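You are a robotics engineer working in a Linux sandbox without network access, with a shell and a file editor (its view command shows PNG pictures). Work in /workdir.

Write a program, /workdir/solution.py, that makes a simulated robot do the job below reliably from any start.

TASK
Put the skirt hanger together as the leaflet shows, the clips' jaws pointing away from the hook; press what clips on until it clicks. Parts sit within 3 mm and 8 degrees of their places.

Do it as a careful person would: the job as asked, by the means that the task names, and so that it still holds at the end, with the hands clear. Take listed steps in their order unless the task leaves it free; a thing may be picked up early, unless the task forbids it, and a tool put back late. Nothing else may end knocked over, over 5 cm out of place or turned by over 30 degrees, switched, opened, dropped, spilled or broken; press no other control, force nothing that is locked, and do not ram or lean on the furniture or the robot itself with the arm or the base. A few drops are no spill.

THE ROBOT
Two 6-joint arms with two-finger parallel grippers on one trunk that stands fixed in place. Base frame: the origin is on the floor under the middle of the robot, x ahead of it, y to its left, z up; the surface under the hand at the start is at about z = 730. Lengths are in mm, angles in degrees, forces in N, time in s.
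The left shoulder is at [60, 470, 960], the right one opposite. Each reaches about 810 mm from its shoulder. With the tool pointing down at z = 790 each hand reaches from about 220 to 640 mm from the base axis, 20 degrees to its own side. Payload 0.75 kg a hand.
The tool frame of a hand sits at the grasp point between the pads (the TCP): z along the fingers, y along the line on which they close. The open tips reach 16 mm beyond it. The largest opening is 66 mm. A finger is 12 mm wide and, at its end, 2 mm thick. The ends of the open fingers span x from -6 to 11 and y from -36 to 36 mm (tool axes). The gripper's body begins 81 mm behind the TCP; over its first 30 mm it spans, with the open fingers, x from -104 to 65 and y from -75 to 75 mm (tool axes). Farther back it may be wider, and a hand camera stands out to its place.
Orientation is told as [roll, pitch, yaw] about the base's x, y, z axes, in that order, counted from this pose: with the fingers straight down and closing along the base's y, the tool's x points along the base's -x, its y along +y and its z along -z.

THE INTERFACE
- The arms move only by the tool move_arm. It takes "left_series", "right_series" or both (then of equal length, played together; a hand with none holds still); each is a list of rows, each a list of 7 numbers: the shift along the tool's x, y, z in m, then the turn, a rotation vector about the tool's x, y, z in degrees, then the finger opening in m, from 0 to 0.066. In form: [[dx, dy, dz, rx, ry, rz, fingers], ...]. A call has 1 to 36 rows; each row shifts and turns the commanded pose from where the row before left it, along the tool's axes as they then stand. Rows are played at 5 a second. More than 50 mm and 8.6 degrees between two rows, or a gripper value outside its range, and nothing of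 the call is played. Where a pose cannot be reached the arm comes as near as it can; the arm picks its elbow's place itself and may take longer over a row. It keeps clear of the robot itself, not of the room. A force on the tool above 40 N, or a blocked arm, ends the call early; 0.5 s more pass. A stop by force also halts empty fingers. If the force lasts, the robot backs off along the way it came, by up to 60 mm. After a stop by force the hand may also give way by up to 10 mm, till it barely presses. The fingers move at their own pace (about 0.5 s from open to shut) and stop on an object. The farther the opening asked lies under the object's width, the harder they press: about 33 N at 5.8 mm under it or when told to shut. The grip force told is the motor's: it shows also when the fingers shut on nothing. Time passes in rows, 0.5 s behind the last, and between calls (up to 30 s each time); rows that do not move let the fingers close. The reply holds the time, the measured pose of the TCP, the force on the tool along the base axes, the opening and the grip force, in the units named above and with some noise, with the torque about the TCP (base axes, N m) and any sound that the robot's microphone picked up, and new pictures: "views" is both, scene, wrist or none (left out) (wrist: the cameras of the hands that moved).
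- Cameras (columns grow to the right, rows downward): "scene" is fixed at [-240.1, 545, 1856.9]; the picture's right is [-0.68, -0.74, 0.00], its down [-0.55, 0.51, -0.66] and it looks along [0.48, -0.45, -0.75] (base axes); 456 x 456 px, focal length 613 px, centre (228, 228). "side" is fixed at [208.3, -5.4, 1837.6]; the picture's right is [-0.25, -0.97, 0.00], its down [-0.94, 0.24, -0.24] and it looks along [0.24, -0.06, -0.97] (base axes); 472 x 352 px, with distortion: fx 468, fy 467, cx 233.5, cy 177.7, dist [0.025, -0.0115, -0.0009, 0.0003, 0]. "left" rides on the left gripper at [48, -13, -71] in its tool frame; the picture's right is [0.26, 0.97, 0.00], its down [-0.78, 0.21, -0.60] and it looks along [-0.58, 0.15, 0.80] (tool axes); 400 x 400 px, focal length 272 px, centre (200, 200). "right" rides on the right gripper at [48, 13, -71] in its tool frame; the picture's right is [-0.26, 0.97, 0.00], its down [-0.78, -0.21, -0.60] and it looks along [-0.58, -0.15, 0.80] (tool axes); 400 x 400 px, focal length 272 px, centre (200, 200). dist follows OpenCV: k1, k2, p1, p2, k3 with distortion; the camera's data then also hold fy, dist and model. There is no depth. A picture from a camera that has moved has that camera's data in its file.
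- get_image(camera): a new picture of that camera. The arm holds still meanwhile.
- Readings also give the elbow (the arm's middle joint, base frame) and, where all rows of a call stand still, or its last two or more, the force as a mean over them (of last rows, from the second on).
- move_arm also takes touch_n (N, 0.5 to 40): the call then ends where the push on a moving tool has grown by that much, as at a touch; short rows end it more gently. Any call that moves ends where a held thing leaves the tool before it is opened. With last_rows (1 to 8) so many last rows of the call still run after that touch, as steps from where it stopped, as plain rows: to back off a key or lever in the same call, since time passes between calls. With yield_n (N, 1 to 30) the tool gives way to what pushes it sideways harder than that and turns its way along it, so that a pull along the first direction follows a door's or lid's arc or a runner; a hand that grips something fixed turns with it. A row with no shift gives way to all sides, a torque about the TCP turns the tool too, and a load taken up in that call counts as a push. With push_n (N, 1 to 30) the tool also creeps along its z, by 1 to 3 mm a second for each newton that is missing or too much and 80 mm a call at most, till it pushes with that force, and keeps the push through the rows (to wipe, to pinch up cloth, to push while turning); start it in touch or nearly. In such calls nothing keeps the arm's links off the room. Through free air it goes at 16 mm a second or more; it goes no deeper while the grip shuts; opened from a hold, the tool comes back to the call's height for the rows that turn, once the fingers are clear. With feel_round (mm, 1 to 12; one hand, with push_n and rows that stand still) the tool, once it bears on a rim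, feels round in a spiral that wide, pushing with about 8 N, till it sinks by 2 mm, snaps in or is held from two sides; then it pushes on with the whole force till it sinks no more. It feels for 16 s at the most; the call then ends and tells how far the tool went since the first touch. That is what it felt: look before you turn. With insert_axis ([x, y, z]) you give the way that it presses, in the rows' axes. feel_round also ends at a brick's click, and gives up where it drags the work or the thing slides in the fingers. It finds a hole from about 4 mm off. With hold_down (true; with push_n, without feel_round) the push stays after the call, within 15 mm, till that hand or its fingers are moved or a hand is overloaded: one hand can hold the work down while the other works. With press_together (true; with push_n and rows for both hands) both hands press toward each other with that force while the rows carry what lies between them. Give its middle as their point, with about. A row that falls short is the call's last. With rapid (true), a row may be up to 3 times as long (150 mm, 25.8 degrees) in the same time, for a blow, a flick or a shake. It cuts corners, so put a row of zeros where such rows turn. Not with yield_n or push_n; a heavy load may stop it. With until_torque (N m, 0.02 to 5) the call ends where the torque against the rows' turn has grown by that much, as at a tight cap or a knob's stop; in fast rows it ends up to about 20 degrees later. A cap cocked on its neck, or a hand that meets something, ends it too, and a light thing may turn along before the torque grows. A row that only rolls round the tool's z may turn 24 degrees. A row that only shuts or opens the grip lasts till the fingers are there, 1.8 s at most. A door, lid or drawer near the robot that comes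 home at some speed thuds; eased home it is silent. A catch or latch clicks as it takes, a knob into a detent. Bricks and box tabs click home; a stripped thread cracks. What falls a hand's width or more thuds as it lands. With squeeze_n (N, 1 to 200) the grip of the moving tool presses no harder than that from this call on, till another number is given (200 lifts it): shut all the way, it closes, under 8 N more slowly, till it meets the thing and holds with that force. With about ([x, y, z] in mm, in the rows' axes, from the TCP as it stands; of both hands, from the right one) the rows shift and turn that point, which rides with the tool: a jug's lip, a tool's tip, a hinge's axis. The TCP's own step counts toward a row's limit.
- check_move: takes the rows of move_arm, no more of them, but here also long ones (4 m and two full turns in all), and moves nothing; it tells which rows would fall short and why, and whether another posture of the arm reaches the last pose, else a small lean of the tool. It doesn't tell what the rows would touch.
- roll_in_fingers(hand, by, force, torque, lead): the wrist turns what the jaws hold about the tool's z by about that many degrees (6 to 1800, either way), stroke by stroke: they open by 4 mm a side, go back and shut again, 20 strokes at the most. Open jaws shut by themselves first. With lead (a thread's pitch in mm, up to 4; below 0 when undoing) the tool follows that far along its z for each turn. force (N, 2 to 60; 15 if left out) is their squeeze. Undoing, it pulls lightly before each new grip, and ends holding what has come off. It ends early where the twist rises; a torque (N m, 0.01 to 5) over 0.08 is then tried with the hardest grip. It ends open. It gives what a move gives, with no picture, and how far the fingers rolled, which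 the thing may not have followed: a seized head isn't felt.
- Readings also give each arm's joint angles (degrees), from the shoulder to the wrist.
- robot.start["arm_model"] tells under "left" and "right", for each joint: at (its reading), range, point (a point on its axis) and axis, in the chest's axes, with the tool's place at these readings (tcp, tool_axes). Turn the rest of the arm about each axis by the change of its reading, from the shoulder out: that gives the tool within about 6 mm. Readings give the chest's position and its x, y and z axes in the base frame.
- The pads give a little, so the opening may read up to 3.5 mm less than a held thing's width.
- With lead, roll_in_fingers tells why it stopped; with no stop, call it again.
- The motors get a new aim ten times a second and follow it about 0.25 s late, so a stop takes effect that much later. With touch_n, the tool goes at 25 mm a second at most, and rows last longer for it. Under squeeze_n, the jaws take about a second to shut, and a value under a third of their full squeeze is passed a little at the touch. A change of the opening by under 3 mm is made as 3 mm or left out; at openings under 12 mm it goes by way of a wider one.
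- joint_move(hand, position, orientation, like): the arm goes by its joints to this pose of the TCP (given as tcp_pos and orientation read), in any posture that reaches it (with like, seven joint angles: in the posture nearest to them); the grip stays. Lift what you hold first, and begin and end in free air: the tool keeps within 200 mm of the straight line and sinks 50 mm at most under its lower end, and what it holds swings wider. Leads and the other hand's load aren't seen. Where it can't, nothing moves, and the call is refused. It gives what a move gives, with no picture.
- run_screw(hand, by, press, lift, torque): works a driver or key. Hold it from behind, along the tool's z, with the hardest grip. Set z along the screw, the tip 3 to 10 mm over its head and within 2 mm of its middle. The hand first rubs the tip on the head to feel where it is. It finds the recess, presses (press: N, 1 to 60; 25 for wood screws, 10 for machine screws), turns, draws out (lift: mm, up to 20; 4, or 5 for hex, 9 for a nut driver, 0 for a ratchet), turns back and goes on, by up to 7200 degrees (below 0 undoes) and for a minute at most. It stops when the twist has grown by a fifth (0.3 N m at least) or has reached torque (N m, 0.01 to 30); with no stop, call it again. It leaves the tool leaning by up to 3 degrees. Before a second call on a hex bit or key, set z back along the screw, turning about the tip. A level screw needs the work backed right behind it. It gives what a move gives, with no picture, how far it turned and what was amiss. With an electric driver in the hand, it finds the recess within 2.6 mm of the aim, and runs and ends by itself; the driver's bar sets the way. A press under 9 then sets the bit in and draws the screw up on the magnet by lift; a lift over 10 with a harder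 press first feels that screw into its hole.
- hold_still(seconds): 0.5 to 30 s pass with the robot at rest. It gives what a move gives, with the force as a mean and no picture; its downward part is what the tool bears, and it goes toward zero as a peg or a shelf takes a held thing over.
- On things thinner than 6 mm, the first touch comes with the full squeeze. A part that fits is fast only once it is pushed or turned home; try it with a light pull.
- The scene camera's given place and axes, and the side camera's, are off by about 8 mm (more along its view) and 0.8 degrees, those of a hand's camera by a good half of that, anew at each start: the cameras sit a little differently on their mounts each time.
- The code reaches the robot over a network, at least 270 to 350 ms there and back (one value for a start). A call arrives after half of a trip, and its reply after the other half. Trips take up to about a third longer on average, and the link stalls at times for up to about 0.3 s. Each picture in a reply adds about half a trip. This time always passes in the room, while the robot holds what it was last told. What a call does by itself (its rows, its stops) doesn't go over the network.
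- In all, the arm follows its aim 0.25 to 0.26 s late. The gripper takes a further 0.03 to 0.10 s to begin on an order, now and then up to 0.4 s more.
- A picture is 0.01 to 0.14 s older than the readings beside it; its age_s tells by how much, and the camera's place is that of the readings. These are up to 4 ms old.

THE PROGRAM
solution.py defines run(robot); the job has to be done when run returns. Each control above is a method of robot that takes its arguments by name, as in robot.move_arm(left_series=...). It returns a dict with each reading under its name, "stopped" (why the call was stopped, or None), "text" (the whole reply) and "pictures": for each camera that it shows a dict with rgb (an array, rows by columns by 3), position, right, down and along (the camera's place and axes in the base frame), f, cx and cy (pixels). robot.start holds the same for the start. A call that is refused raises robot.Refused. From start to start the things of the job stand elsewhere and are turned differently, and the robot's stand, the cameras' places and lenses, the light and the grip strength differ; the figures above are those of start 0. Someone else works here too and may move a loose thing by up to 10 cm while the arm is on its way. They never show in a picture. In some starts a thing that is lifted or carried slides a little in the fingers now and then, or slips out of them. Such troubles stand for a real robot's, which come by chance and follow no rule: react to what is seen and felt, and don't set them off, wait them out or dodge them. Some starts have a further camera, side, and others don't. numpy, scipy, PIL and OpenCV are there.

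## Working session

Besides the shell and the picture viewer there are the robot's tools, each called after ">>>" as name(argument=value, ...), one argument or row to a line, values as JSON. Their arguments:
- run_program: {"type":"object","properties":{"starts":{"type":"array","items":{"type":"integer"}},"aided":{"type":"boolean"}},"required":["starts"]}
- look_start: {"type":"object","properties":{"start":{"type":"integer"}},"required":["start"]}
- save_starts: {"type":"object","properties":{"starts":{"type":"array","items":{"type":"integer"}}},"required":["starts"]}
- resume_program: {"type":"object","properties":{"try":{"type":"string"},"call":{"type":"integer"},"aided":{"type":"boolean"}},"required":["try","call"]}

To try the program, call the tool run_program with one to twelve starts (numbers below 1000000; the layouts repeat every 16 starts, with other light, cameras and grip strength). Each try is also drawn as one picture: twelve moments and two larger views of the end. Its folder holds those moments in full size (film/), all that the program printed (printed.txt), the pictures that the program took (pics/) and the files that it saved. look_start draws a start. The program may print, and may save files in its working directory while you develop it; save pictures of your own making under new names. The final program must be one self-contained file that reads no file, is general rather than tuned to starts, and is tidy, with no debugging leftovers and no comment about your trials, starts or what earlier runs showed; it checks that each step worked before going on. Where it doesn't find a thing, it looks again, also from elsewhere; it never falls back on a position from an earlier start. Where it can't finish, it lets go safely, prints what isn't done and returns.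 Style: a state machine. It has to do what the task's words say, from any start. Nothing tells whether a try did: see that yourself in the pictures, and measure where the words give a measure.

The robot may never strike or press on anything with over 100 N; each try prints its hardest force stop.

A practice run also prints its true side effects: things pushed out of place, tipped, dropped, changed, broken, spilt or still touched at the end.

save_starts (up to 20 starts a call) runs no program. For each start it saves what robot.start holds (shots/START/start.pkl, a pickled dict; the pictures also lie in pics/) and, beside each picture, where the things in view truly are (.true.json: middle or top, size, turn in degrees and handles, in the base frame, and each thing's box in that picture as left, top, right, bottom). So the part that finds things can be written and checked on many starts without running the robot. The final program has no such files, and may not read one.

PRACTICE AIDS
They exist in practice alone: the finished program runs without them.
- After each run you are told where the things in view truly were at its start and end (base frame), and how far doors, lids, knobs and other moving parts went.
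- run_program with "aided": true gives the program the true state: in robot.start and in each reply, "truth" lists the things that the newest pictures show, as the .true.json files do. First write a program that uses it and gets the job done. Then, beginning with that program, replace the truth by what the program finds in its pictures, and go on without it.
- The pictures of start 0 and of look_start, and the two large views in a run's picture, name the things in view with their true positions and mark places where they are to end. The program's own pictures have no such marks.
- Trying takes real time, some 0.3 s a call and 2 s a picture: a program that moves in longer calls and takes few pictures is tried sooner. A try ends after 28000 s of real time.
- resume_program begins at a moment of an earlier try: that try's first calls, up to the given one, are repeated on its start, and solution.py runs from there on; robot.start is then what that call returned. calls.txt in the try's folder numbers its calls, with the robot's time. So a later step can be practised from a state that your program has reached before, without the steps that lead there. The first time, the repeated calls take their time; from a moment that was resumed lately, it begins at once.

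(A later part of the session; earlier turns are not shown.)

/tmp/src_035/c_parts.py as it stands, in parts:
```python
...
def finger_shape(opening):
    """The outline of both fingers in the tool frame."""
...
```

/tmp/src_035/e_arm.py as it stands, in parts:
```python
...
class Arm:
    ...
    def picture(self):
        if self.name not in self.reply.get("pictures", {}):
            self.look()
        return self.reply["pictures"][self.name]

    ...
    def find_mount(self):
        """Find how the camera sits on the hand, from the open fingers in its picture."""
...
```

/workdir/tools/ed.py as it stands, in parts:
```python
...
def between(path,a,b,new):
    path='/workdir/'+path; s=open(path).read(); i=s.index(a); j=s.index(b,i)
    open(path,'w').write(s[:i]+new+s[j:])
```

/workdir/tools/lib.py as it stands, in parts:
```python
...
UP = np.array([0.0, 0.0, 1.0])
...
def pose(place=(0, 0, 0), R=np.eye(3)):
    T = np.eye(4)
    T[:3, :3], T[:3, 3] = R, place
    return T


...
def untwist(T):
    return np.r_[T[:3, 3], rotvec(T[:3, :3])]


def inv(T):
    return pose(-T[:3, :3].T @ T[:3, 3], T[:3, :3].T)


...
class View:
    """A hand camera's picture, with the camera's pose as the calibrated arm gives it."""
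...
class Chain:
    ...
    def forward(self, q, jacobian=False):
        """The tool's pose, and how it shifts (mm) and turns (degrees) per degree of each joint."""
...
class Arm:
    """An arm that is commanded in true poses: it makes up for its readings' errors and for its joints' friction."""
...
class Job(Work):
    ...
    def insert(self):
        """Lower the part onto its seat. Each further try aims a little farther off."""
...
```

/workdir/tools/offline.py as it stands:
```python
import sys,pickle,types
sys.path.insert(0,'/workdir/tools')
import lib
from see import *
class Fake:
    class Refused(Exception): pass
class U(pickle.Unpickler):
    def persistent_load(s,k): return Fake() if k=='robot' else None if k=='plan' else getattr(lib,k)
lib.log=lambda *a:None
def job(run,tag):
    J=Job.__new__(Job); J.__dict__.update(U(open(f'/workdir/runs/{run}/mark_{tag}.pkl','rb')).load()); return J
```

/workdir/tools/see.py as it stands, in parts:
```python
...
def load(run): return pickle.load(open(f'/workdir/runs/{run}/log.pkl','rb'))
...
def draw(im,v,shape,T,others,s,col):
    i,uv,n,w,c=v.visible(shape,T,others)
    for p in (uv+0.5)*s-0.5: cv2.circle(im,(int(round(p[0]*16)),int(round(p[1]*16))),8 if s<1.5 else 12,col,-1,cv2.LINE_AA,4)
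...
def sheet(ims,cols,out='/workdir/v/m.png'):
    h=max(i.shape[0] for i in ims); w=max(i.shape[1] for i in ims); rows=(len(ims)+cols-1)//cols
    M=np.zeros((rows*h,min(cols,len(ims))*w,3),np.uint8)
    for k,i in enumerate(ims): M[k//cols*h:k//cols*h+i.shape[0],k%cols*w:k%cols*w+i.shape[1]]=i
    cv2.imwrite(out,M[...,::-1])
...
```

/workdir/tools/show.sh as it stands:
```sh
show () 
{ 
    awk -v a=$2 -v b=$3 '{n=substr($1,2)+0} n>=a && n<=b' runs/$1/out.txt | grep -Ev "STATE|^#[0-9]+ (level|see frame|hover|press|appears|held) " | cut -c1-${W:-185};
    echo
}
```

View /workdir/v/m.png

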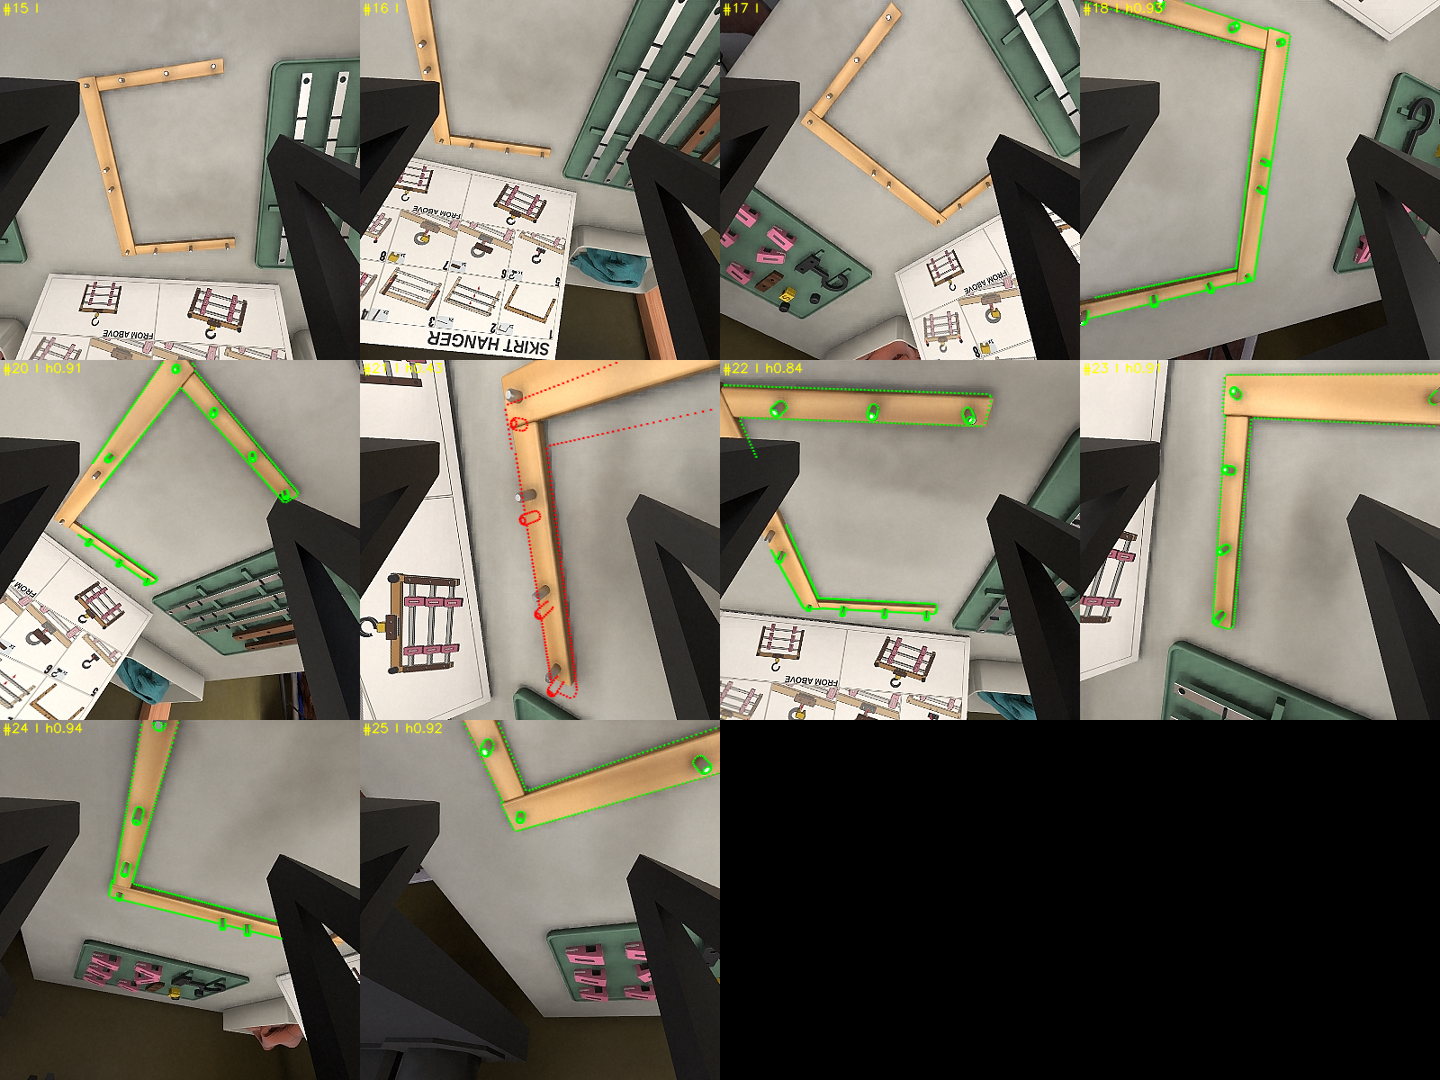

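```bash
cd /workdir; cat > /tmp/m139.py <<'EOF'
import sys; sys.path.insert(0,'/workdir/tools')
from offline import *
import glob,os
calls,DATA,V,F=load('035_start139')
J=job('035_start139','ready')
ims=[]
for d in V:
    if d['arm']=='left' and d['n']<=18:
        a=J.left
        view=View(d['picture'],np.eye(4),d['white'])
        p=d['picture']
        Tc=pose(p['position'],np.array([p['right'],p['down'],p['along']]).T)
        print('given mount',untwist(inv(a.drawn_mount)@inv(a.chain.forward(d['q']))@Tc))
        for k in (1,2):
            fit=view.fit(finger_shape(d['width']),inv(a.drawn_mount),np.array((3.2,3.2,6,.35,.35,.35))*k,np.eye(4))
            print(d['n'],k,fit.share,fit.seen,untwist(fit.pose@a.drawn_mount))
            if d['n']<=16:
                im=cv2.resize(p['rgb'],None,fx=1.5,fy=1.5).copy(); draw(im,view,finger_shape(d['width']),fit.pose,(),1.5,(0,255,0)); draw(im,view,finger_shape(d['width']),inv(a.drawn_mount),(),1.5,(255,0,0)); ims.append(im)
sheet(ims,2)
EOF
python3 /tmp/m139.py; grep -n "FINGER" -A8 src/c_parts.py | head -60
```

```text
given mount [-0.23  0.05  0.77  0.02 -0.06  0.03]
15 1 0.7308986688125252 105.0 [  0.23  -4.   -15.02  -0.06  -0.02  -0.08]
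15 2 0.5336293024936021 90.0 [ -0.97  -2.88 -19.93  -0.19  -0.28  -0.88]
given mount [-0.42 -0.42  0.92  0.01 -0.11  0.09]
16 1 0.5871952797413561 108.0 [  1.03  -4.4  -13.48  -0.03  -0.2   -0.02]
16 2 0.6490414418511756 102.0 [ -0.16  -4.11 -16.34  -0.25   0.11  -0.53]
given mount [-0.33 -0.01  0.99 -0.02 -0.01  0.05]
17 1 0.527027027027027 111.0 [  2.07  -4.25 -13.04   0.02  -0.21   0.26]
17 2 0.5605900654030709 102.0 [ -0.2   -4.02 -16.09   0.1    0.28  -0.25]
given mount [ 0.01 -0.58  0.74  0.07  0.02  0.14]
18 1 0.6070940258362632 105.0 [  0.29  -3.87 -15.04   0.01  -0.06  -0.08]
18 2 0.628318551555963 105.0 [  0.27  -3.93 -15.07  -0.03  -0.06  -0.08]
92:        s.edge(at(0.5, 0, 15.7), at(7.2, 0, 15.7), inward, inward, FINGER, crisp=True)
93:        s.edge(at(-2.1, 0.27, 13), at(-17.6, 4.55, -30), inward, inward, FINGER, crisp=True)
94:        s.edge(at(9.4, 3.6, 12.1), at(15.86, 17.7, -20), near, near, FINGER, crisp=True)
95-    s.done()
96-    s.contour = lambda eye: (s.points, s.face1, s.crisp, ~s.crisp)
97-    return s
98-
99-
100:FINGER_PIECES = ([(-1.1, 0, 15.7), (8.7, 0, 15.7), (8.7, 2.1, 15.7), (-1.1, 2.1, 15.7), (-28, 7.4, -59),
101-                  (16, 17, -20), (16, 3, -21), (18, 26, -37)],
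102-                 [(-18, 6, -30), (19, 5, -25), (12, 28, -28), (30, 6, -52), (27, 58, -64), (-24, 7, -67),
103-                  (-20, 60, -65)])
104-SHAPES = {"frame": frame_shape(), "bar": bar_shape(), "strip": strip_shape(), "clip": clip_shape(),
105-          "hook": hook_shape(), "plate": plate_shape(), "marker": marker_shape(), "cap": cap_shape()}
106-
107-
```

View /workdir/v/m.png

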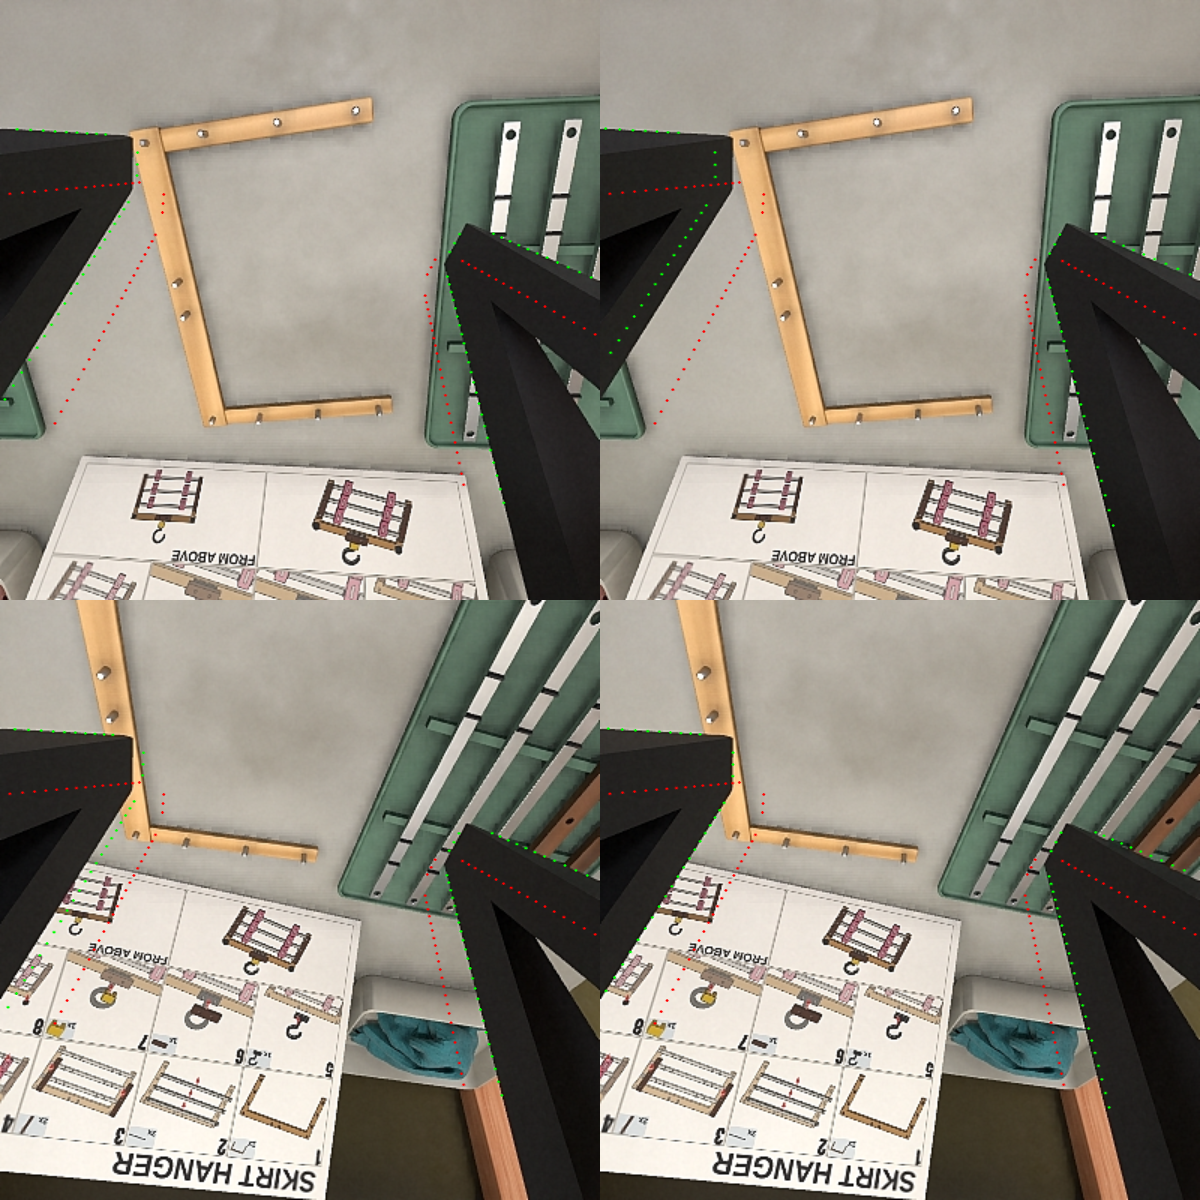

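```bash
cd /workdir; ls shots | tr '\n' ' '; . tools/show.sh; grep -n "MARK" runs/035_start128/out.txt | tail -5; grep -n "MARK" runs/035_start141/out.txt | tail -3
```

```text
0 1 10 11 12 13 14 15 2 3 4 5 6 7 8 9 482:#492 MARK 10 t= 1081.7 cpu 36
507:#513 MARK 11 t= 1122.3 cpu 38
548:#549 MARK 12 t= 1184.6 cpu 42
742:#743 MARK 13 t= 1501.1 cpu 46
889:#893 MARK 14 t= 1765.3 cpu 50
124:#151 MARK 1 t= 426.3 cpu 16
319:#352 MARK 2 t= 816.0 cpu 22
353:#386 MARK 3 t= 884.6 cpu 25
```

>>> save_starts(
  starts=[1000,1001,1002,1003,1004,1005,1006,1007,1008,1009,1010,1011,1012,1013,1014,1015,1016,1017,1018,1019],
)

```text
shots/1000: start.pkl, pics/000_scene.true.json, pics/000_right.true.json, pics/000_left.true.json, pics/000_side.true.json
shots/1001: start.pkl, pics/000_scene.true.json, pics/000_right.true.json, pics/000_left.true.json, pics/000_side.true.json
shots/1002: start.pkl, pics/000_scene.true.json, pics/000_right.true.json, pics/000_left.true.json, pics/000_side.true.json
shots/1003: start.pkl, pics/000_scene.true.json, pics/000_right.true.json, pics/000_left.true.json, pics/000_side.true.json
shots/1004: start.pkl, pics/000_scene.true.json, pics/000_right.true.json, pics/000_left.true.json, pics/000_side.true.json
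shots/1005: start.pkl, pics/000_scene.true.json, pics/000_right.true.json, pics/000_left.true.json, pics/000_side.true.json
shots/1006: start.pkl, pics/000_scene.true.json, pics/000_right.true.json, pics/000_left.true.json, pics/000_side.true.json
shots/1007: start.pkl, pics/000_scene.true.json, pics/000_right.true.json, pics/000_left.true.json, pics/000_side.true.json
shots/1008: start.pkl, pics/000_scene.true.json, pics/000_right.true.json, pics/000_left.true.json, pics/000_side.true.json
shots/1009: start.pkl, pics/000_scene.true.json, pics/000_right.true.json, pics/000_left.true.json, pics/000_side.true.json
shots/1010: start.pkl, pics/000_scene.true.json, pics/000_right.true.json, pics/000_left.true.json, pics/000_side.true.json
shots/1011: start.pkl, pics/000_scene.true.json, pics/000_right.true.json, pics/000_left.true.json, pics/000_side.true.json
shots/1012: start.pkl, pics/000_scene.true.json, pics/000_right.true.json, pics/000_left.true.json, pics/000_side.true.json
shots/1013: start.pkl, pics/000_scene.true.json, pics/000_right.true.json, pics/000_left.true.json, pics/000_side.true.json
shots/1014: start.pkl, pics/000_scene.true.json, pics/000_right.true.json, pics/000_left.true.json, pics/000_side.true.json
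shots/1015: start.pkl, pics/000_scene.true.json, pics/000_right.true.json, pics/000_left.true.json, pics/000_side.true.json
shots/1016: start.pkl, pics/000_scene.true.json, pics/000_right.true.json, pics/000_left.true.json, pics/000_side.true.json
shots/1017: start.pkl, pics/000_scene.true.json, pics/000_right.true.json, pics/000_left.true.json, pics/000_side.true.json
shots/1018: start.pkl, pics/000_scene.true.json, pics/000_right.true.json, pics/000_left.true.json, pics/000_side.true.json
shots/1019: start.pkl, pics/000_scene.true.json, pics/000_right.true.json, pics/000_left.true.json, pics/000_side.true.json
```

```bash
cd /workdir; . tools/show.sh; show 035_start128 549 640 | cut -c1-170
```

```text
#549 CHECK hook 0.86 [-1.14 -0.56 -0.5  -6.76  1.58  0.34] 
#549 MARK 12 t= 1184.6 cpu 42
#549 move right 10.91 (472.0 -448.0 735.0 y88.9 t0.0) (1.6 0.0 18.6 y0.0 t172.0) True
#550 inspect 0.88 204.7 (471.2 -448.4 734.0 y90.5 t0.9) 
#559 at [-0.02  0.46 -0.83  0.11 -0.05 -0.27] [-2.9 -1.4  9.7] 38.8
#560 grip 22.7 [-2.4 -0.4  6.5]
#570 probe [ 0.32 -1.57  2.62 -0.38 -0.2  -0.05] [ 3.7  1.6 11.6]
#571 down [ 0.51 -1.56  2.77 -0.18 -0.12  0.01] [-9.  -9.1  9.2]
#582 probe [-0.77  1.01  2.38  0.08  0.02  0.13] [-1.6 -1.5  8.5]
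#583 down [-0.62 -0.17  2.51 -0.21  0.22  0.28] [-9.  -9.   3.2]
#596 probe [ 0.51 -1.5   3.97 -0.04 -0.31 -0.01] [-6.3 -5.4  5.7]
#597 down [ 0.5  -1.6   3.97 -0.04 -0.32 -0.01] [-6.  -6.1  6.6]
#605 probe [ 1.68 -0.42  3.6  -0.34 -0.3   0.24] [-8.7 -8.7  5.8]
#606 down [ 2.39 -1.12  3.88 -0.54 -0.49  0.19] [-1.  -0.4  4.6]
#617 probe [ 0.83  0.1   3.75 -0.06 -0.17  0.17] [-6.5 -7.4  7.7]
#618 down [ 1.94 -1.16  3.62 -0.36 -0.47  0.19] [-1.8 -1.9  7.3]
#623      t=1312.7 move_arm STOP stopped in row 5 (right hand): the force on the tool passed its limit at 40 N (the readings are from after the stop); the commanded pose 
#624 SETBACK press:1775 press_on:1809 bear_down:845 play:789
#631 probe [ 1.01 -0.95  4.26 -0.07 -0.32 -0.32] [-8.6 -7.2  9.1]
#632 down [ 3.12 -3.05  4.4  -0.57 -0.52 -0.02] [-8.6 -8.9  8.2]
```

>>> save_starts(
  starts=[1020,1021,1022,1023,1024,1025,1026,1027,1028,1029,1030,1031,1032,1033,1034,1035,1036,1037,1038,1039],
)

```text
shots/1020: start.pkl, pics/000_scene.true.json, pics/000_right.true.json, pics/000_left.true.json, pics/000_side.true.json
shots/1021: start.pkl, pics/000_scene.true.json, pics/000_right.true.json, pics/000_left.true.json, pics/000_side.true.json
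shots/1022: start.pkl, pics/000_scene.true.json, pics/000_right.true.json, pics/000_left.true.json, pics/000_side.true.json
shots/1023: start.pkl, pics/000_scene.true.json, pics/000_right.true.json, pics/000_left.true.json, pics/000_side.true.json
shots/1024: start.pkl, pics/000_scene.true.json, pics/000_right.true.json, pics/000_left.true.json, pics/000_side.true.json
shots/1025: start.pkl, pics/000_scene.true.json, pics/000_right.true.json, pics/000_left.true.json, pics/000_side.true.json
shots/1026: start.pkl, pics/000_scene.true.json, pics/000_right.true.json, pics/000_left.true.json, pics/000_side.true.json
shots/1027: start.pkl, pics/000_scene.true.json, pics/000_right.true.json, pics/000_left.true.json, pics/000_side.true.json
shots/1028: start.pkl, pics/000_scene.true.json, pics/000_right.true.json, pics/000_left.true.json, pics/000_side.true.json
shots/1029: start.pkl, pics/000_scene.true.json, pics/000_right.true.json, pics/000_left.true.json, pics/000_side.true.json
shots/1030: start.pkl, pics/000_scene.true.json, pics/000_right.true.json, pics/000_left.true.json, pics/000_side.true.json
shots/1031: start.pkl, pics/000_scene.true.json, pics/000_right.true.json, pics/000_left.true.json, pics/000_side.true.json
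shots/1032: start.pkl, pics/000_scene.true.json, pics/000_right.true.json, pics/000_left.true.json, pics/000_side.true.json
shots/1033: start.pkl, pics/000_scene.true.json, pics/000_right.true.json, pics/000_left.true.json, pics/000_side.true.json
shots/1034: start.pkl, pics/000_scene.true.json, pics/000_right.true.json, pics/000_left.true.json, pics/000_side.true.json
shots/1035: start.pkl, pics/000_scene.true.json, pics/000_right.true.json, pics/000_left.true.json, pics/000_side.true.json
shots/1036: start.pkl, pics/000_scene.true.json, pics/000_right.true.json, pics/000_left.true.json, pics/000_side.true.json
shots/1037: start.pkl, pics/000_scene.true.json, pics/000_right.true.json, pics/000_left.true.json, pics/000_side.true.json
shots/1038: start.pkl, pics/000_scene.true.json, pics/000_right.true.json, pics/000_left.true.json, pics/000_side.true.json
shots/1039: start.pkl, pics/000_scene.true.json, pics/000_right.true.json, pics/000_left.true.json, pics/000_side.true.json
```

```bash
cd /workdir; cat > /tmp/mount.py <<'EOF'
import sys; sys.path.insert(0,'/workdir/tools')
from offline import *
import glob,os,time
class R: pass
def fm(a,pic,width):
    view,fingers=View(pic,np.eye(4),a.white),finger_shape(width)
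    def fit(shift): return view.fit(fingers,pose(shift)@inv(a.drawn_mount),(3.2,3.2,6,.35,.35,.35),np.eye(4))
    best=max((fit(UP*z) for z in (0,-12,12)),key=lambda f:f.share)
    for _ in range(2):
        best=max(fit((best.pose@a.drawn_mount)[:3,3]),best,key=lambda f:f.share)
    return fit((0,0,0)),best
t=time.time()
for s in range(1000,1040):
    r=R(); r.start=pickle.load(open(f'shots/{s}/start.pkl','rb'))
    out=[]
    for n in ('left','right'):
        a=Arm(r,n); f0,f=fm(a,r.start['pictures'][n],a.width)
        out.append('%.2f %.2f %s'%(f0.share,f.share,np.round(untwist(f.pose@a.drawn_mount)[:3],1)))
    print(s,*out,sep=' | ')
print(time.time()-t)
calls,DATA,V,F=load('035_start139'); J=job('035_start139','ready')
for d in V:
    if d['arm']=='left' and d['n']<=22:
        f0,f=fm(J.left,d['picture'],d['width']); print(f0.share,f.share,untwist(f.pose@J.left.drawn_mount))
EOF
python3 /tmp/mount.py
```

```text
1000 | 0.97 0.97 [ 0.2 -1.4 -8.6] | 0.88 0.88 [ 0.2  0.7 -9. ]
1001 | 0.96 0.96 [2.8 0.5 1. ] | 0.88 0.88 [-1.1 -0.6 10.1]
1002 | 0.95 0.95 [2.2 2.4 2.1] | 0.68 0.70 [6.  1.3 9.9]
1003 | 0.96 0.96 [3.9 0.5 7.1] | 0.91 0.91 [  5.2   4.7 -10.6]
1004 | 0.94 0.94 [ 2.1 -3.7  3.8] | 0.87 0.87 [ 3.5 -3.1 -3.2]
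1005 | 0.98 0.98 [ 1.1 -1.5  2.2] | 0.74 0.76 [-4.7  5.2 -6.9]
1006 | 0.93 0.93 [-4.2  4.2 -1.4] | 0.89 0.89 [-6.3  0.1  1.5]
1007 | 0.95 0.95 [-2.7 -1.3  0.3] | 0.86 0.86 [ 0.5 -5.3  2.4]
1008 | 0.87 0.87 [-1.6 -1.   4.2] | 0.92 0.92 [-3.   0.3  5.1]
1009 | 0.96 0.96 [3.8 0.2 0.9] | 0.79 0.79 [ 4.6  3.1 -1.9]
1010 | 0.97 0.97 [ 1.6 -1.9 -0.4] | 0.89 0.89 [-0.6 -1.4 -0.9]
1011 | 0.97 0.97 [ 5.8  0.3 -3.4] | 0.72 0.72 [-1.6  2.  -4.5]
1012 | 0.97 0.97 [ 1.2 -0.5 -4.4] | 0.57 0.84 [  5.5  -1.9 -13.7]
1013 | 0.93 0.93 [ 0.5 -1.1 -3.5] | 0.85 0.85 [ 3.3 -0.9 -0.9]
1014 | 0.82 0.82 [-1.8 -3.   5.2] | 0.75 0.75 [ 5.9 -0.5 -8.3]
1015 | 0.95 0.95 [ 0.2  0.6 10. ] | 0.75 0.75 [ 1.5 -3.7 -0.7]
1016 | 0.95 0.95 [ 5.5 -0.6  5.7] | 0.93 0.93 [-2.3  4.6  0.4]
1017 | 0.99 0.99 [-5.6 -0.3  3.7] | 0.62 0.76 [-5.8  6.2 -9. ]
1018 | 0.83 0.83 [ 2.2 -1.2  8.1] | 0.82 0.82 [  0.4  -2.7 -12. ]
1019 | 0.94 0.94 [-1.1 -0.8  4.2] | 0.87 0.88 [-3.4 -1.3  4.7]
1020 | 0.96 0.96 [ 4.4 -0.9 -0.4] | 0.78 0.78 [-2.7  4.3  0. ]
1021 | 0.96 0.96 [-0.8  1.1 -3.8] | 0.94 0.94 [-0.8 -0.3 -6.6]
1022 | 0.98 0.98 [ 2.4 -0.2 -1.3] | 0.98 0.98 [-4.3 -2.1 -0.3]
1023 | 0.98 0.98 [-0.4 -1.9 11.5] | 0.80 0.80 [-2.1  3.7 -1.7]
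1024 | 0.98 0.98 [-1.8 -0.7  6.3] | 0.94 0.94 [ 0.2 -0.3 -3.6]
1025 | 0.99 0.99 [-1.6  1.2 -6.5] | 0.80 0.80 [-2.9 -5.1 -0.9]
1026 | 0.93 0.93 [-1.9 -0.7 -5.6] | 0.86 0.86 [-0.7  4.   0.8]
1027 | 0.99 0.99 [-6.9  4.1 -1.5] | 0.76 0.76 [-6.8  4.1 -2.6]
1028 | 0.99 0.99 [-2.7  3.7  4.4] | 0.86 0.86 [1.6 2.7 3.6]
1029 | 1.00 1.00 [-3.4  1.1 -4.4] | 0.83 0.83 [-2.5 -1.5  0.3]
1030 | 0.88 0.88 [ 0.9  4.6 -0.5] | 0.95 0.95 [ 1.9  1.2 -8.6]
1031 | 0.97 0.97 [-0.4 -2.7 -4. ] | 0.81 0.81 [-1.7 -2.4 -1.2]
1032 | 0.95 0.95 [ 0.6 -5.   4.7] | 0.88 0.88 [-0.9  0.2  3. ]
1033 | 0.97 0.97 [ 5.8  0.2 -0.5] | 0.65 0.78 [ -3.9   1.  -14.5]
1034 | 0.91 0.91 [-2.3 -2.2 -4.1] | 0.86 0.86 [ 4.4 -3.6 -0.1]
1035 | 0.97 0.97 [ 3.   2.6 -2.7] | 0.88 0.88 [1.9 3.1 8.7]
1036 | 0.98 0.98 [3.3 2.3 1.9] | 0.88 0.88 [-1.9  1.5  5.4]
1037 | 0.94 0.94 [ 3.8  0.1 -5.5] | 0.76 0.78 [ -6.3   1.8 -12.1]
1038 | 0.78 0.78 [-5.6 -0.6  1.4] | 0.87 0.87 [-1.   5.9  1.2]
1039 | 0.95 0.95 [-0.3  0.4  4.4] | 0.89 0.89 [ 0.6 -1.7  1.5]
7.572420358657837
0.7308986688125252 0.973144778335228 [ -0.05  -3.56 -15.95   0.04  -0.04  -0.17]
0.5871952797413561 0.9436356928131574 [ -0.07  -3.61 -15.95   0.01  -0.03  -0.18]
0.527027027027027 1.0 [ -0.    -3.57 -15.98   0.02  -0.06  -0.18]
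0.6070940258362632 0.8770107230035694 [ -0.04  -3.51 -15.97   0.06  -0.04  -0.14]
0.5682267710233482 0.9294717331144002 [ -0.07  -3.59 -15.95   0.01  -0.03  -0.17]
0.9852941176470589 1.0 [ -0.07  -3.59 -15.96   0.02  -0.03  -0.18]
0.6322350592741545 0.9647770938660181 [ -0.08  -3.55 -15.97   0.04  -0.02  -0.16]
```

```bash
cd /workdir; . tools/show.sh; W=150 show 035_start128 640 960 | grep -v "^#[0-9]* down" | cut -c1-150
```

```text
#648 probe [ 0.1   0.91  4.62 -0.19 -0.16 -0.17] [-0.9 -0.9  8.6]
#664 probe [-0.03 -3.94  5.04 -0.4  -0.63 -0.4 ] [-1.7 -0.7  7.4]
#678 probe [ 2.59 -2.54  5.19 -0.51 -0.16  0.01] [-9.  -7.8  7.9]
#689 probe [ 3.63 -0.32  5.5  -0.53 -0.21  0.4 ] [-0.2  0.1  5.3]
#699 probe [-0.59 -2.36  5.33  0.15 -0.34 -0.13] [ 1.5 -0.9 11.8]
#707 laid [ 2.31 -1.5   5.31 -0.1  -0.37 -0.14]
#709 move right 20.06 (559.3 -129.4 730.0 y49.2 t0.0) (-0.7 0.0 18.6 y0.0 t164.0) True
#710 inspect 0.84 206.1 (559.9 -129.3 732.2 y52.2 t1.3) 
#715 at [ 0.67 -1.75  0.54  0.18  0.18  0.05] [-3.4 -3.   5.3] 38.8
#716 grip 22.7 [-0.5 -1.8  5.8]
#726 probe [ 1.89 -3.67  6.47 -0.68 -0.6  -0.28] [ 0.8 -1.1  9.3]
#734 probe [ 2.94 -2.79  5.01 -0.88 -0.4   0.12] [5.3 3.7 8. ]
#739      t=1495.3 move_arm   {'heard': 'snap, snap'}
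#740 IN plate 1
#743 CHECK plate 0.84 [-1.11  0.06  0.48  0.88  0.41  0.37] 
#743 MARK 13 t= 1501.1 cpu 46
#743 move right 32.39 (522.0 -448.0 735.0 y-90.0 t0.0) (0.0 9.9 19.8 y90.0 t156.0) True
#744 inspect 0.99 137.51 (515.5 -449.5 736.0 y-89.9 t0.1) 
#744 move right 32.39 (515.4 -449.5 735.7 y-90.0 t0.0) (0.0 9.9 19.8 y90.0 t156.0) True
#745 inspect 0.98 148.72 (515.4 -449.6 736.2 y-90.1 t0.2) 
#749 at [ 0.14  1.42  0.95 -0.01 -0.28 -0.47] [2.2 0.4 2.3] 40.7
#750 grip 25.1 [-8.3 -1.1  3.1]
#756 probe [ 1.44 -1.6  12.03 -0.36 -0.29  0.07] [-7.4 -8.7  5.6]
#763 probe [ 2.43 -2.91 11.78 -0.54 -0.31  0.21] [-2.2 -1.9  4.3]
#772 probe [ 3.23 -2.48 11.73 -0.54 -0.81 -0.32] [-1.9 -1.8  5.9]
#782 probe [-1.03 -0.75  6.25  0.04  0.09 -0.34] [-4.6 -5.5  1.8]
#784 slid [ 0.4   0.02  5.59  0.13 -0.43 -0.38] [ 7.5 10.1 -4.4]
#795 probe [ 2.91 -2.8  11.67 -0.56 -0.19 -0.24] [-7.6 -7.9  7.4]
#802 probe [ 3.23 -2.47 11.92 -0.71 -0.39  0.13] [-7.1 -9.7  8. ]
#812 probe [ 1.56 -4.04  8.52 -0.2  -0.27 -0.44] [-2.8 -4.7  2.3]
#814 slid [-0.41 -0.63  4.22 -0.02  0.36 -0.31] [ 8.3  9.2 -3.9]
#829 probe [ 1.75 -2.37 12.03 -0.5  -0.31 -0.24] [-4.  -7.1  3.4]
#834 probe [ 1.92 -3.73 12.14 -0.78 -0.51  0.38] [0.1 1.6 7.9]
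#842 probe [ 2.65 -1.57 11.97 -0.59 -0.43  0.39] [-2.9 -3.7  3.9]
#847 laid [ 1.41 -0.76 -0.81 -0.24 -0.21  0.18]
#849 move right 30.45 (551.0 -123.5 731.2 y-88.1 t0.0) (-0.0 -2.9 22.9 y90.0 t156.0) True
#850 inspect 0.97 136.36 (551.0 -122.4 729.7 y-87.6 t0.6) 
#858 at [-0.27  0.17  0.52  0.06  0.11 -0.04] [-6.4 -5.9  2.5] 40.7
#859 grip 25.1 [-3.6 -3.1  1.7]
#869 probe [-3.59  3.27 10.18  0.54  0.61 -0.3 ] [-2.1 -1.8  1.9]
#878 probe [-2.95  2.13 11.61  0.26  0.59 -0.03] [-6.8 -8.2  1.9]
#883 probe [-0.57  0.68  6.51  0.15  0.01  0.02] [-2.1 -1.5  2.5]
#885 slid [ 0.07  0.14  0.84 -0.04 -0.09  0.05] [ 3.   4.6 -4.8]
#889      t=1759.3 move_arm   {'heard': 'snap'}
#890 IN marker 2
#893 CHECK marker 0.67 [ 0.39  0.77 -1.12 -0.22 -0.18 -1.75] 
#893 MARK 14 t= 1765.3 cpu 50
#894 inspect 1.0 53.97 (567.3 -418.2 735.8 y0.0 t0.2) 
#895 inspect 1.0 52.79 (567.4 -418.2 735.8 y-0.0 t0.2) 
#895 RESCUE ('right', 8, '(575.4 -422.3 752.0 y-27.1 t160.0)', np.float64(21.73349856143823), '(85.0 148.0 0.0 y90.0 t0.0)', '(93.9 148.0 16.4 y-0.0 t
#901 at [ 1.01  0.28 -1.47 -0.13  0.02  0.18] [-8.9 -1.1  5.5] 36.73
#902 grip 20.5 [ 1.  -0.8  6.4]
#907 laid [-0.34 -2.15 -0.56  0.08  0.2  -0.44]
#910 inspect 1.0 55.62 (547.4 -125.9 728.9 y2.2 t0.1) 
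#910 RESCUE ('right', 8, '(545.8 -127.0 748.3 y35.2 t160.0)', np.float64(21.73349856143823), '(85.0 148.0 0.0 y90.0 t0.0)', '(86.8 148.0 19.0 y-180.0 
#915 at [ 0.66 -0.21 -1.27  0.29  0.16 -0.25] [-7.8 -6.4  6.7] 36.73
#916 grip 20.8 [-6.7 -3.7  6.7]
#924 laid [ 0.39 -1.13  7.52  0.48  0.22  0.08]
#925      t=1832.3 move_arm STOP stopped in row 1 (right hand): the force on the tool passed its limit at 40 N (the readings are from after the stop);
#926 SETBACK lay_down:1744 let_go:1816 grip:849 play:789
#931 found [(0.79, '(546.0 -118.0 738.0 y0.0 t0.0)'), (0.59, '(392.0 50.0 738.0 y0.0 t0.0)'), (0.46, '(414.0 52.0 738.0 y0.0 t0.0)')]
#932 inspect 1.0 51.25 (549.5 -116.3 729.3 y-0.0 t0.2) 
#932 RESCUE ('right', 8, '(541.3 -120.2 745.9 y-154.2 t160.0)', np.float64(21.73349856143823), '(85.0 148.0 0.0 y-0.0 t0.0)', '(85.0 139.1 16.4 y-90.0
#936 at [-0.25 -0.44 -1.67  0.05  0.02  0.17] [-8.4 -6.6  5. ] 36.73
#937 grip 20.5 [-6.5 -5.8  3.1]
#942 laid [-2.86  2.29  0.59  0.82  0.46  0.17]
#945 inspect 1.0 53.36 (552.0 -120.1 729.1 y-87.6 t0.1) 
#945 RESCUE ('right', 8, '(542.9 -120.5 745.8 y-178.0 t160.0)', np.float64(21.73349856143823), '(85.0 148.0 0.0 y-0.0 t0.0)', '(85.0 139.1 16.4 y-90.0
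#951 at [ 0.24 -0.22 -1.33  0.   -0.26  0.22] [-9.5 -7.9  5.9] 36.73
#952 grip 20.5 [-7.5 -6.7  5.2]
#958 laid [-0.43 -0.54 -0.91 -0.37  0.02  0.23]
```

```bash
cd /workdir; python3 - <<'EOF'
import sys; sys.path.insert(0,'tools')
from ed import *
between('src/e_arm.py','    def find_mount(self):','        if fit.share > 0.75:','''    def find_mount(self):
        """Find how the camera sits on the hand, from the open fingers in its picture."""
        view, fingers = View(self.picture(), np.eye(4), self.white), finger_shape(self.width)

        def fit_from(shift):
            return view.fit(fingers, pose(shift) @ inv(self.drawn_mount), (3.2, 3.2, 6, 0.35, 0.35, 0.35), np.eye(4))

        fit = max((fit_from(UP * z) for z in (0, -12, 12)), key=lambda f: f.share)
        for _ in range(2):
            fit = max(fit_from((fit.pose @ self.drawn_mount)[:3, 3]), fit, key=lambda f: f.share)
''')
EOF
cat tools/ed.py; tail -22 src/e_arm.py; . tools/show.sh; W=150 show 035_start141 386 470 | grep -v "^#[0-9]* down" | cut -c1-150; grep -E "search|drag" runs/035_start141/out.txt | grep -v STATE | head; grep -E "search|drag" runs/035_start128/out.txt | grep -v STATE | head
```

```text
def edit(path,*pairs):
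    path='/workdir/'+path; s=open(path).read()
    for a,b in zip(pairs[::2],pairs[1::2]):
        assert s.count(a)==1,(a,s.count(a))
        s=s.replace(a,b)
    open(path,'w').write(s)
def between(path,a,b,new):
    path='/workdir/'+path; s=open(path).read(); i=s.index(a); j=s.index(b,i)
    open(path,'w').write(s[:i]+new+s[j:])

    def view(self):
        """What the hand's camera sees now."""
        view = View(self.picture(), self.camera_pose(self.q), self.white)
        view.mask_fingers(self.tool, self.width)
        return view

    def find_mount(self):
        """Find how the camera sits on the hand, from the open fingers in its picture."""
        view, fingers = View(self.picture(), np.eye(4), self.white), finger_shape(self.width)

        def fit_from(shift):
            return view.fit(fingers, pose(shift) @ inv(self.drawn_mount), (3.2, 3.2, 6, 0.35, 0.35, 0.35), np.eye(4))

        fit = max((fit_from(UP * z) for z in (0, -12, 12)), key=lambda f: f.share)
        for _ in range(2):
            fit = max(fit_from((fit.pose @ self.drawn_mount)[:3, 3]), fit, key=lambda f: f.share)
        if fit.share > 0.75:
            self.mount_fits.append(untwist(fit.pose @ self.drawn_mount))
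            self.mount = self.drawn_mount @ inv(twist(np.median(self.mount_fits, axis=0)))


#386 CHECK bar 0.86 [-1.16  0.28  0.21  0.31  0.36 -0.19] 
#386 MARK 3 t= 884.6 cpu 25
#386 move left 35.24 (454.0 296.0 743.0 y91.3 t0.0) (-0.0 -3.8 18.2 y0.0 t180.0) False
#387 inspect 0.83 228.54 (452.6 297.8 742.8 y89.1 t1.6) 
#397 at [-1.55 -1.57 -2.5   0.14 -0.4   0.03] [2.2 0.6 2.1] 33.0
#398 grip 16.9 [ 0.6 -0.6  4.3]
#405 laid [-0.19 -0.1   0.48  0.03 -0.24  0.02]
#408 move right 23.39 (377.1 32.6 742.6 y-90.1 t0.0) (-0.0 -5.9 17.5 y-90.0 t172.0) True
#409 inspect 0.93 167.99 (378.8 31.7 745.0 y-90.1 t0.1) 
#421 at [ 0.59 -2.94 -2.95  0.66  0.14 -0.08] [ -6.1 -11.    2.8] 31.48
#422 grip 16.9 [ -6.2 -11.3   1.6]
#424      t=961.6 move_arm STOP stopped in row 29 (right hand): the held thing left the tool; the commanded pose is now the measured one {}
#425 SETBACK carry:1709 travel:857 go:808 play:789
#426 DROPPED (426.3 -224.7 775.8 y89.9 t2.1)
#431 found [(0.45, '(194.0 40.0 738.0 y0.0 t0.0)'), (0.42, '(420.0 -230.0 738.0 y87.0 t0.0)'), (0.26, '(568.0 94.0 738.0 y160.9 t0.0)')]
#432 move right 1.34 (420.0 -230.0 738.0 y87.0 t0.0) (-0.0 -3.8 18.2 y0.0 t180.0) True
#433 inspect 0.97 123.67 (411.1 -228.8 753.5 y86.5 t85.7) 
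#434 inspect 0.99 133.69 (419.4 -231.0 741.6 y87.7 t88.5) 
#435 inspect 0.76 214.46 (419.7 -230.5 742.3 y87.7 t89.7) 
#435 RESCUE ('right', 33, '(415.7 -234.7 751.2 y-2.4 t179.7)', np.float64(8.8), '(-107.8 -24.0 19.6 y-0.0 t46.3)', '(-104.8 -20.2 29.1 y-90.1 t136.3)'
#444 at [-0.14 -0.62 -0.54  0.21  0.09  0.28] [-1.4 -1.   2.4] 19.6
#445 grip 8.2 [-1.7 -1.4  0.9]
#450 laid [ 2.04 -0.67  0.32 -0.47  0.05 -0.08]
#454 inspect 0.88 116.91 (375.4 46.6 749.5 y-81.6 t108.6) 
#455 inspect 0.87 148.77 (373.9 47.2 754.1 y-80.6 t109.0) 
#455 RESCUE ('left', 36, '(378.1 38.4 766.6 y-177.3 t161.0)', np.float64(8.8), '(-114.7 -23.6 27.8 y0.0 t57.9)', '(-118.4 -19.3 42.7 y-96.6 t147.9)')
#461 at [-0.51  0.25 -2.09  0.36 -0.25  0.01] [  7.7 -12.4  -4.1] 23.8
#462 grip 8.3 [ 3. -4.  0.]
#468 laid [ 0.16  1.01 -2.37 -0.31  0.29  0.39]

#6 search 0.78 [470. -62.] -7.42
#17 search 0.74 [474. -74.] -11.55
#39 drag left (-106.8 86.0 19.2 y0.0 t160.0) 17 17
#50 dragged 25.1 [-7.9  7.5  1.9]
#6 search 0.77 [432. -56.] -89.9
#17 search 0.77 [412. -80.] -87.84
#39 drag left (-135.0 -50.2 17.2 y0.0 t180.0) 3 3
#48 SETBACK bring_frame:1543 drag_frame:1130 descend:832
#54 search 0.85 [400. -46.] -89.9
#56 drag left (-135.0 -50.2 17.2 y0.0 t180.0) 3 3
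#63 dragged 17.0 [-2.5  6.5  3.6]
```

```bash
cd /workdir; . tools/show.sh; W=190 show 035_start141 470 600 | grep -v "^#[0-9]* down" | cut -c1-190; W=150 show 035_start128 39 90; grep -E "see frame" runs/035_start128/out.txt | awk '{ if ($7*$7>9 || $8*$8>9) print }' | head -20; tail -3 runs/035_start141/out.txt
```

```text
#472 inspect 0.99 140.6 (379.8 34.4 754.1 y-95.0 t90.2) 
#472 RESCUE ('left', 33, '(383.2 29.7 763.1 y175.2 t179.8)', np.float64(8.8), '(-114.2 -24.0 19.7 y0.0 t46.6)', '(-117.2 -20.2 29.2 y-89.8 t136.6)')
#476 at [ 0.37 -0.29 -0.05  0.17 -0.14 -0.18] [ 1.9 -1.   2.7] 23.8
#477 grip 8.2 [1.1 1.5 3.8]
#482 laid [-1.98  0.38  0.81 -0.59 -0.04  0.04]
#486 inspect 0.99 147.63 (377.9 33.1 754.1 y-89.4 t90.3) 
#486 RESCUE ('left', 33, '(381.8 28.7 763.0 y-179.2 t179.7)', np.float64(8.8), '(-114.2 -24.0 19.8 y0.0 t46.7)', '(-117.2 -20.2 29.3 y-89.8 t136.7)')
#490 at [ 0.45  0.34 -0.31 -0.13  0.16 -0.01] [-5.3  8.5  2.6] 23.8
#491 grip 8.4 [-2.7  3.   1.7]
#498 laid [ 0.34  1.25  2.65 -0.15 -0.15 -0.26]
#501 inspect 1.0 151.8 (374.8 29.5 753.8 y-90.5 t90.3) 
#501 RESCUE ('left', 34, '(378.6 25.0 762.7 y179.8 t179.7)', np.float64(8.8), '(-114.2 -24.0 19.9 y0.0 t46.9)', '(-117.1 -20.2 29.4 y-89.7 t136.9)')
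#505 at [-0.02 -0.44 -1.31  0.17  0.05  0.03] [0.1 0.  2.7] 15.8
#506 grip 8.5 [-3.7  3.4  3.6]
#511 laid [-1.92 -0.59  0.55 -0.22  0.04 -0.06]
#514 inspect 1.0 148.4 (379.4 33.1 754.1 y-89.9 t90.3) 
#514 RESCUE ('left', 33, '(383.2 28.7 763.0 y-179.8 t179.7)', np.float64(8.8), '(-114.2 -24.0 19.7 y0.0 t46.4)', '(-117.2 -20.2 29.2 y-89.8 t136.4)')
#519 at [-0.24 -0.99 -0.98  0.01 -0.16  0.49] [-4.2  6.9  1.8] 23.8
#520 grip 8.5 [-4.2  7.9  2.2]
#526 laid [-0.99 -0.8   1.33 -0.12 -0.4  -0.01]
#529 inspect 0.99 154.68 (379.0 33.2 754.2 y-90.4 t90.3) 
#529 RESCUE ('left', 33, '(382.8 28.7 763.2 y179.8 t179.7)', np.float64(8.8), '(-114.2 -24.0 19.7 y0.0 t46.6)', '(-117.2 -20.2 29.3 y-89.8 t136.6)')
#536 at [ 0.73  1.18  1.06 -0.36  0.37 -0.32] [-3.1  3.3  1.7] 23.8
#537 grip 8.2 [-2.9  3.4  2.4]
#544 laid [ 0.13  3.05  2.48  0.2  -0.36  0.26]
#548 inspect 1.0 170.07 (379.0 30.6 754.2 y-90.8 t90.2) 
#548 RESCUE ('left', 33, '(382.8 26.2 763.1 y179.4 t179.8)', np.float64(8.8), '(-114.2 -24.0 19.7 y0.0 t46.6)', '(-117.2 -20.2 29.2 y-89.8 t136.6)')
#552 at [ 1.06 -0.07 -0.8   0.12  0.03  0.1 ] [ 1.1 -0.2  3.9] 23.8
#553 grip 8.5 [ 1.5 -0.9  4.8]
#558 laid [ 0.    2.48  2.96 -0.05 -0.22  0.03]
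#562 inspect 0.99 154.33 (385.3 30.3 754.4 y-90.9 t90.2) 
#562 RESCUE ('left', 33, '(389.1 25.8 763.3 y179.3 t179.8)', np.float64(8.8), '(-114.2 -24.0 19.8 y0.0 t46.7)', '(-117.2 -20.2 29.3 y-89.8 t136.7)')
#566 at [-0.21 -0.43 -0.65  0.06 -0.16  0.1 ] [ 0.6 -0.9  3.9] 23.8
#567 grip 8.5 [ 0.9 -0.6  4.7]
#572 laid [-0.8  -0.    1.85  0.02 -0.05 -0.03]
#575 inspect 1.0 155.08 (383.0 36.3 754.0 y-91.1 t90.3) 
#575 RESCUE ('left', 33, '(386.7 31.8 762.9 y179.3 t179.7)', np.float64(8.8), '(-114.2 -24.0 19.9 y0.0 t47.0)', '(-117.1 -20.2 29.4 y-89.7 t137.0)')
#581 at [-1.11  0.91 -1.3   0.33 -0.3  -0.11] [ 1.7 -1.8  1. ] 23.8
#582 grip 8.5 [-0.2 -1.1  5. ]
#588 laid [-0.09  0.32  1.87  0.05 -0.38 -0.04]
#591 inspect 1.0 154.01 (384.9 36.0 754.2 y-90.8 t90.3) 
#591 RESCUE ('left', 33, '(388.7 31.6 763.2 y179.5 t179.7)', np.float64(8.8), '(-114.2 -24.0 19.8 y0.0 t46.8)', '(-117.1 -20.2 29.4 y-89.7 t136.8)')
#595 at [-0.02  0.53 -0.87 -0.02  0.23  0.06] [-1.2  1.   4.4] 23.8
#596 grip 8.5 [-6.6  6.8  5. ]

#39 trays [-514. -262.] [148. 396.] 612.0
#39 bar [(0.9, '(440.0 272.0 743.0 y0.0 t0.0)'), (0.9, '(440.0 228.0 743.0 y0.0 t0.0)'), (0.89, '(440.0 186.0 743.0 y0.0 t0.0)')]
#39 strip [(0.86, '(438.0 316.0 743.0 y91.3 t0.0)'), (0.86, '(438.0 360.0 743.0 y91.3 t0.0)')]
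#39 clip [(0.86, '(334.0 -466.0 735.0 y-87.3 t0.0)'), (0.85, '(414.0 -464.0 735.0 y90.9 t0.0)'), (0.85, '(336.0 -390.0 735.0 y90.9 t0.0)'), (0.83, '(3
#39 hook [(0.73, '(532.0 -332.0 743.0 y-88.2 t0.0)')]
#39 plate [(0.81, '(472.0 -448.0 735.0 y88.9 t0.0)')]
#39 marker [(0.84, '(522.0 -448.0 735.0 y90.0 t0.0)')]
#39 cap [(0.83, '(636.0 -474.0 735.0 y20.0 t0.0)'), (0.8, '(576.0 -418.0 735.0 y0.0 t0.0)')]
#39 drag left (-135.0 -50.2 17.2 y0.0 t180.0) 3 3
#48 SETBACK bring_frame:1543 drag_frame:1130 descend:832
#54 search 0.85 [400. -46.] -89.9
#55 sight right 281.64 0.89 [-1.79  2.94  1.37 -0.6   0.54  0.35]
#56 sight right 396.88 0.9 [ 0.19 -1.47 -2.05  0.63 -0.15 -0.05]
#56 drag left (-135.0 -50.2 17.2 y0.0 t180.0) 3 3
#62 gripped 17.0 (-47.6 -135.4 18.3 y95.9 t179.9)
#63 dragged 17.0 [-2.5  6.5  3.6]
#70 sound left [331.02   8.31 730.  ] 2.46 [-1.8  3.  15.7]
#71 error [ 0.26  0.64 -0.37 -1.16  3.43  0.17  0.71  1.9   2.89  0.15  0.06 -0.01  1.01]
#75 sound right [ 335.9  -182.98  730.  ] 1.84 [-1.1 -2.3 19.2]
#78 sound right [ 405.11 -126.98  730.  ] 0.4 [-3.  -4.7 13.9]
#79 error [-0.38 -0.01 -0.87  3.62  2.3  -1.84  0.68 -3.15 -1.75 -0.2  -0.04 -0.03 -1.11]
#79 MARK ready t= 271.1 cpu 16
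#80 move left 17.63 (440.0 186.0 743.0 y0.0 t0.0) (-0.7 0.0 14.6 y0.0 t164.0) False
#81 inspect 0.92 242.36 (440.6 184.5 744.6 y0.6 t0.4) 
#89 at [0.45 0.08 0.91 0.04 0.11 0.04] [0.4 0.8 2. ] 26.8
#90 grip 10.8 [-0.4  1.2  2.5]

#640 see frame right 140.76 0.85 [-2.94  3.18 -0.22  0.09  0.03  0.43]
#743 see frame right 316.53 0.8 [-3.35  4.79 -0.08  0.05  0.02 -0.2 ]
#791 see frame right 463.17 0.71 [-3.27 -8.27  0.14  0.03  0.02 -1.26]
#822 see frame right 457.91 0.73 [-4.76 -6.65 -0.08  0.09 -0.02 -1.61]
#895 see frame right 84.44 0.7 [-0.21  0.15 -1.31 -0.33 -0.15 -0.  ]
#895 STATE insert strip
#899 END 3 t= 2083.8 cpu 57
```

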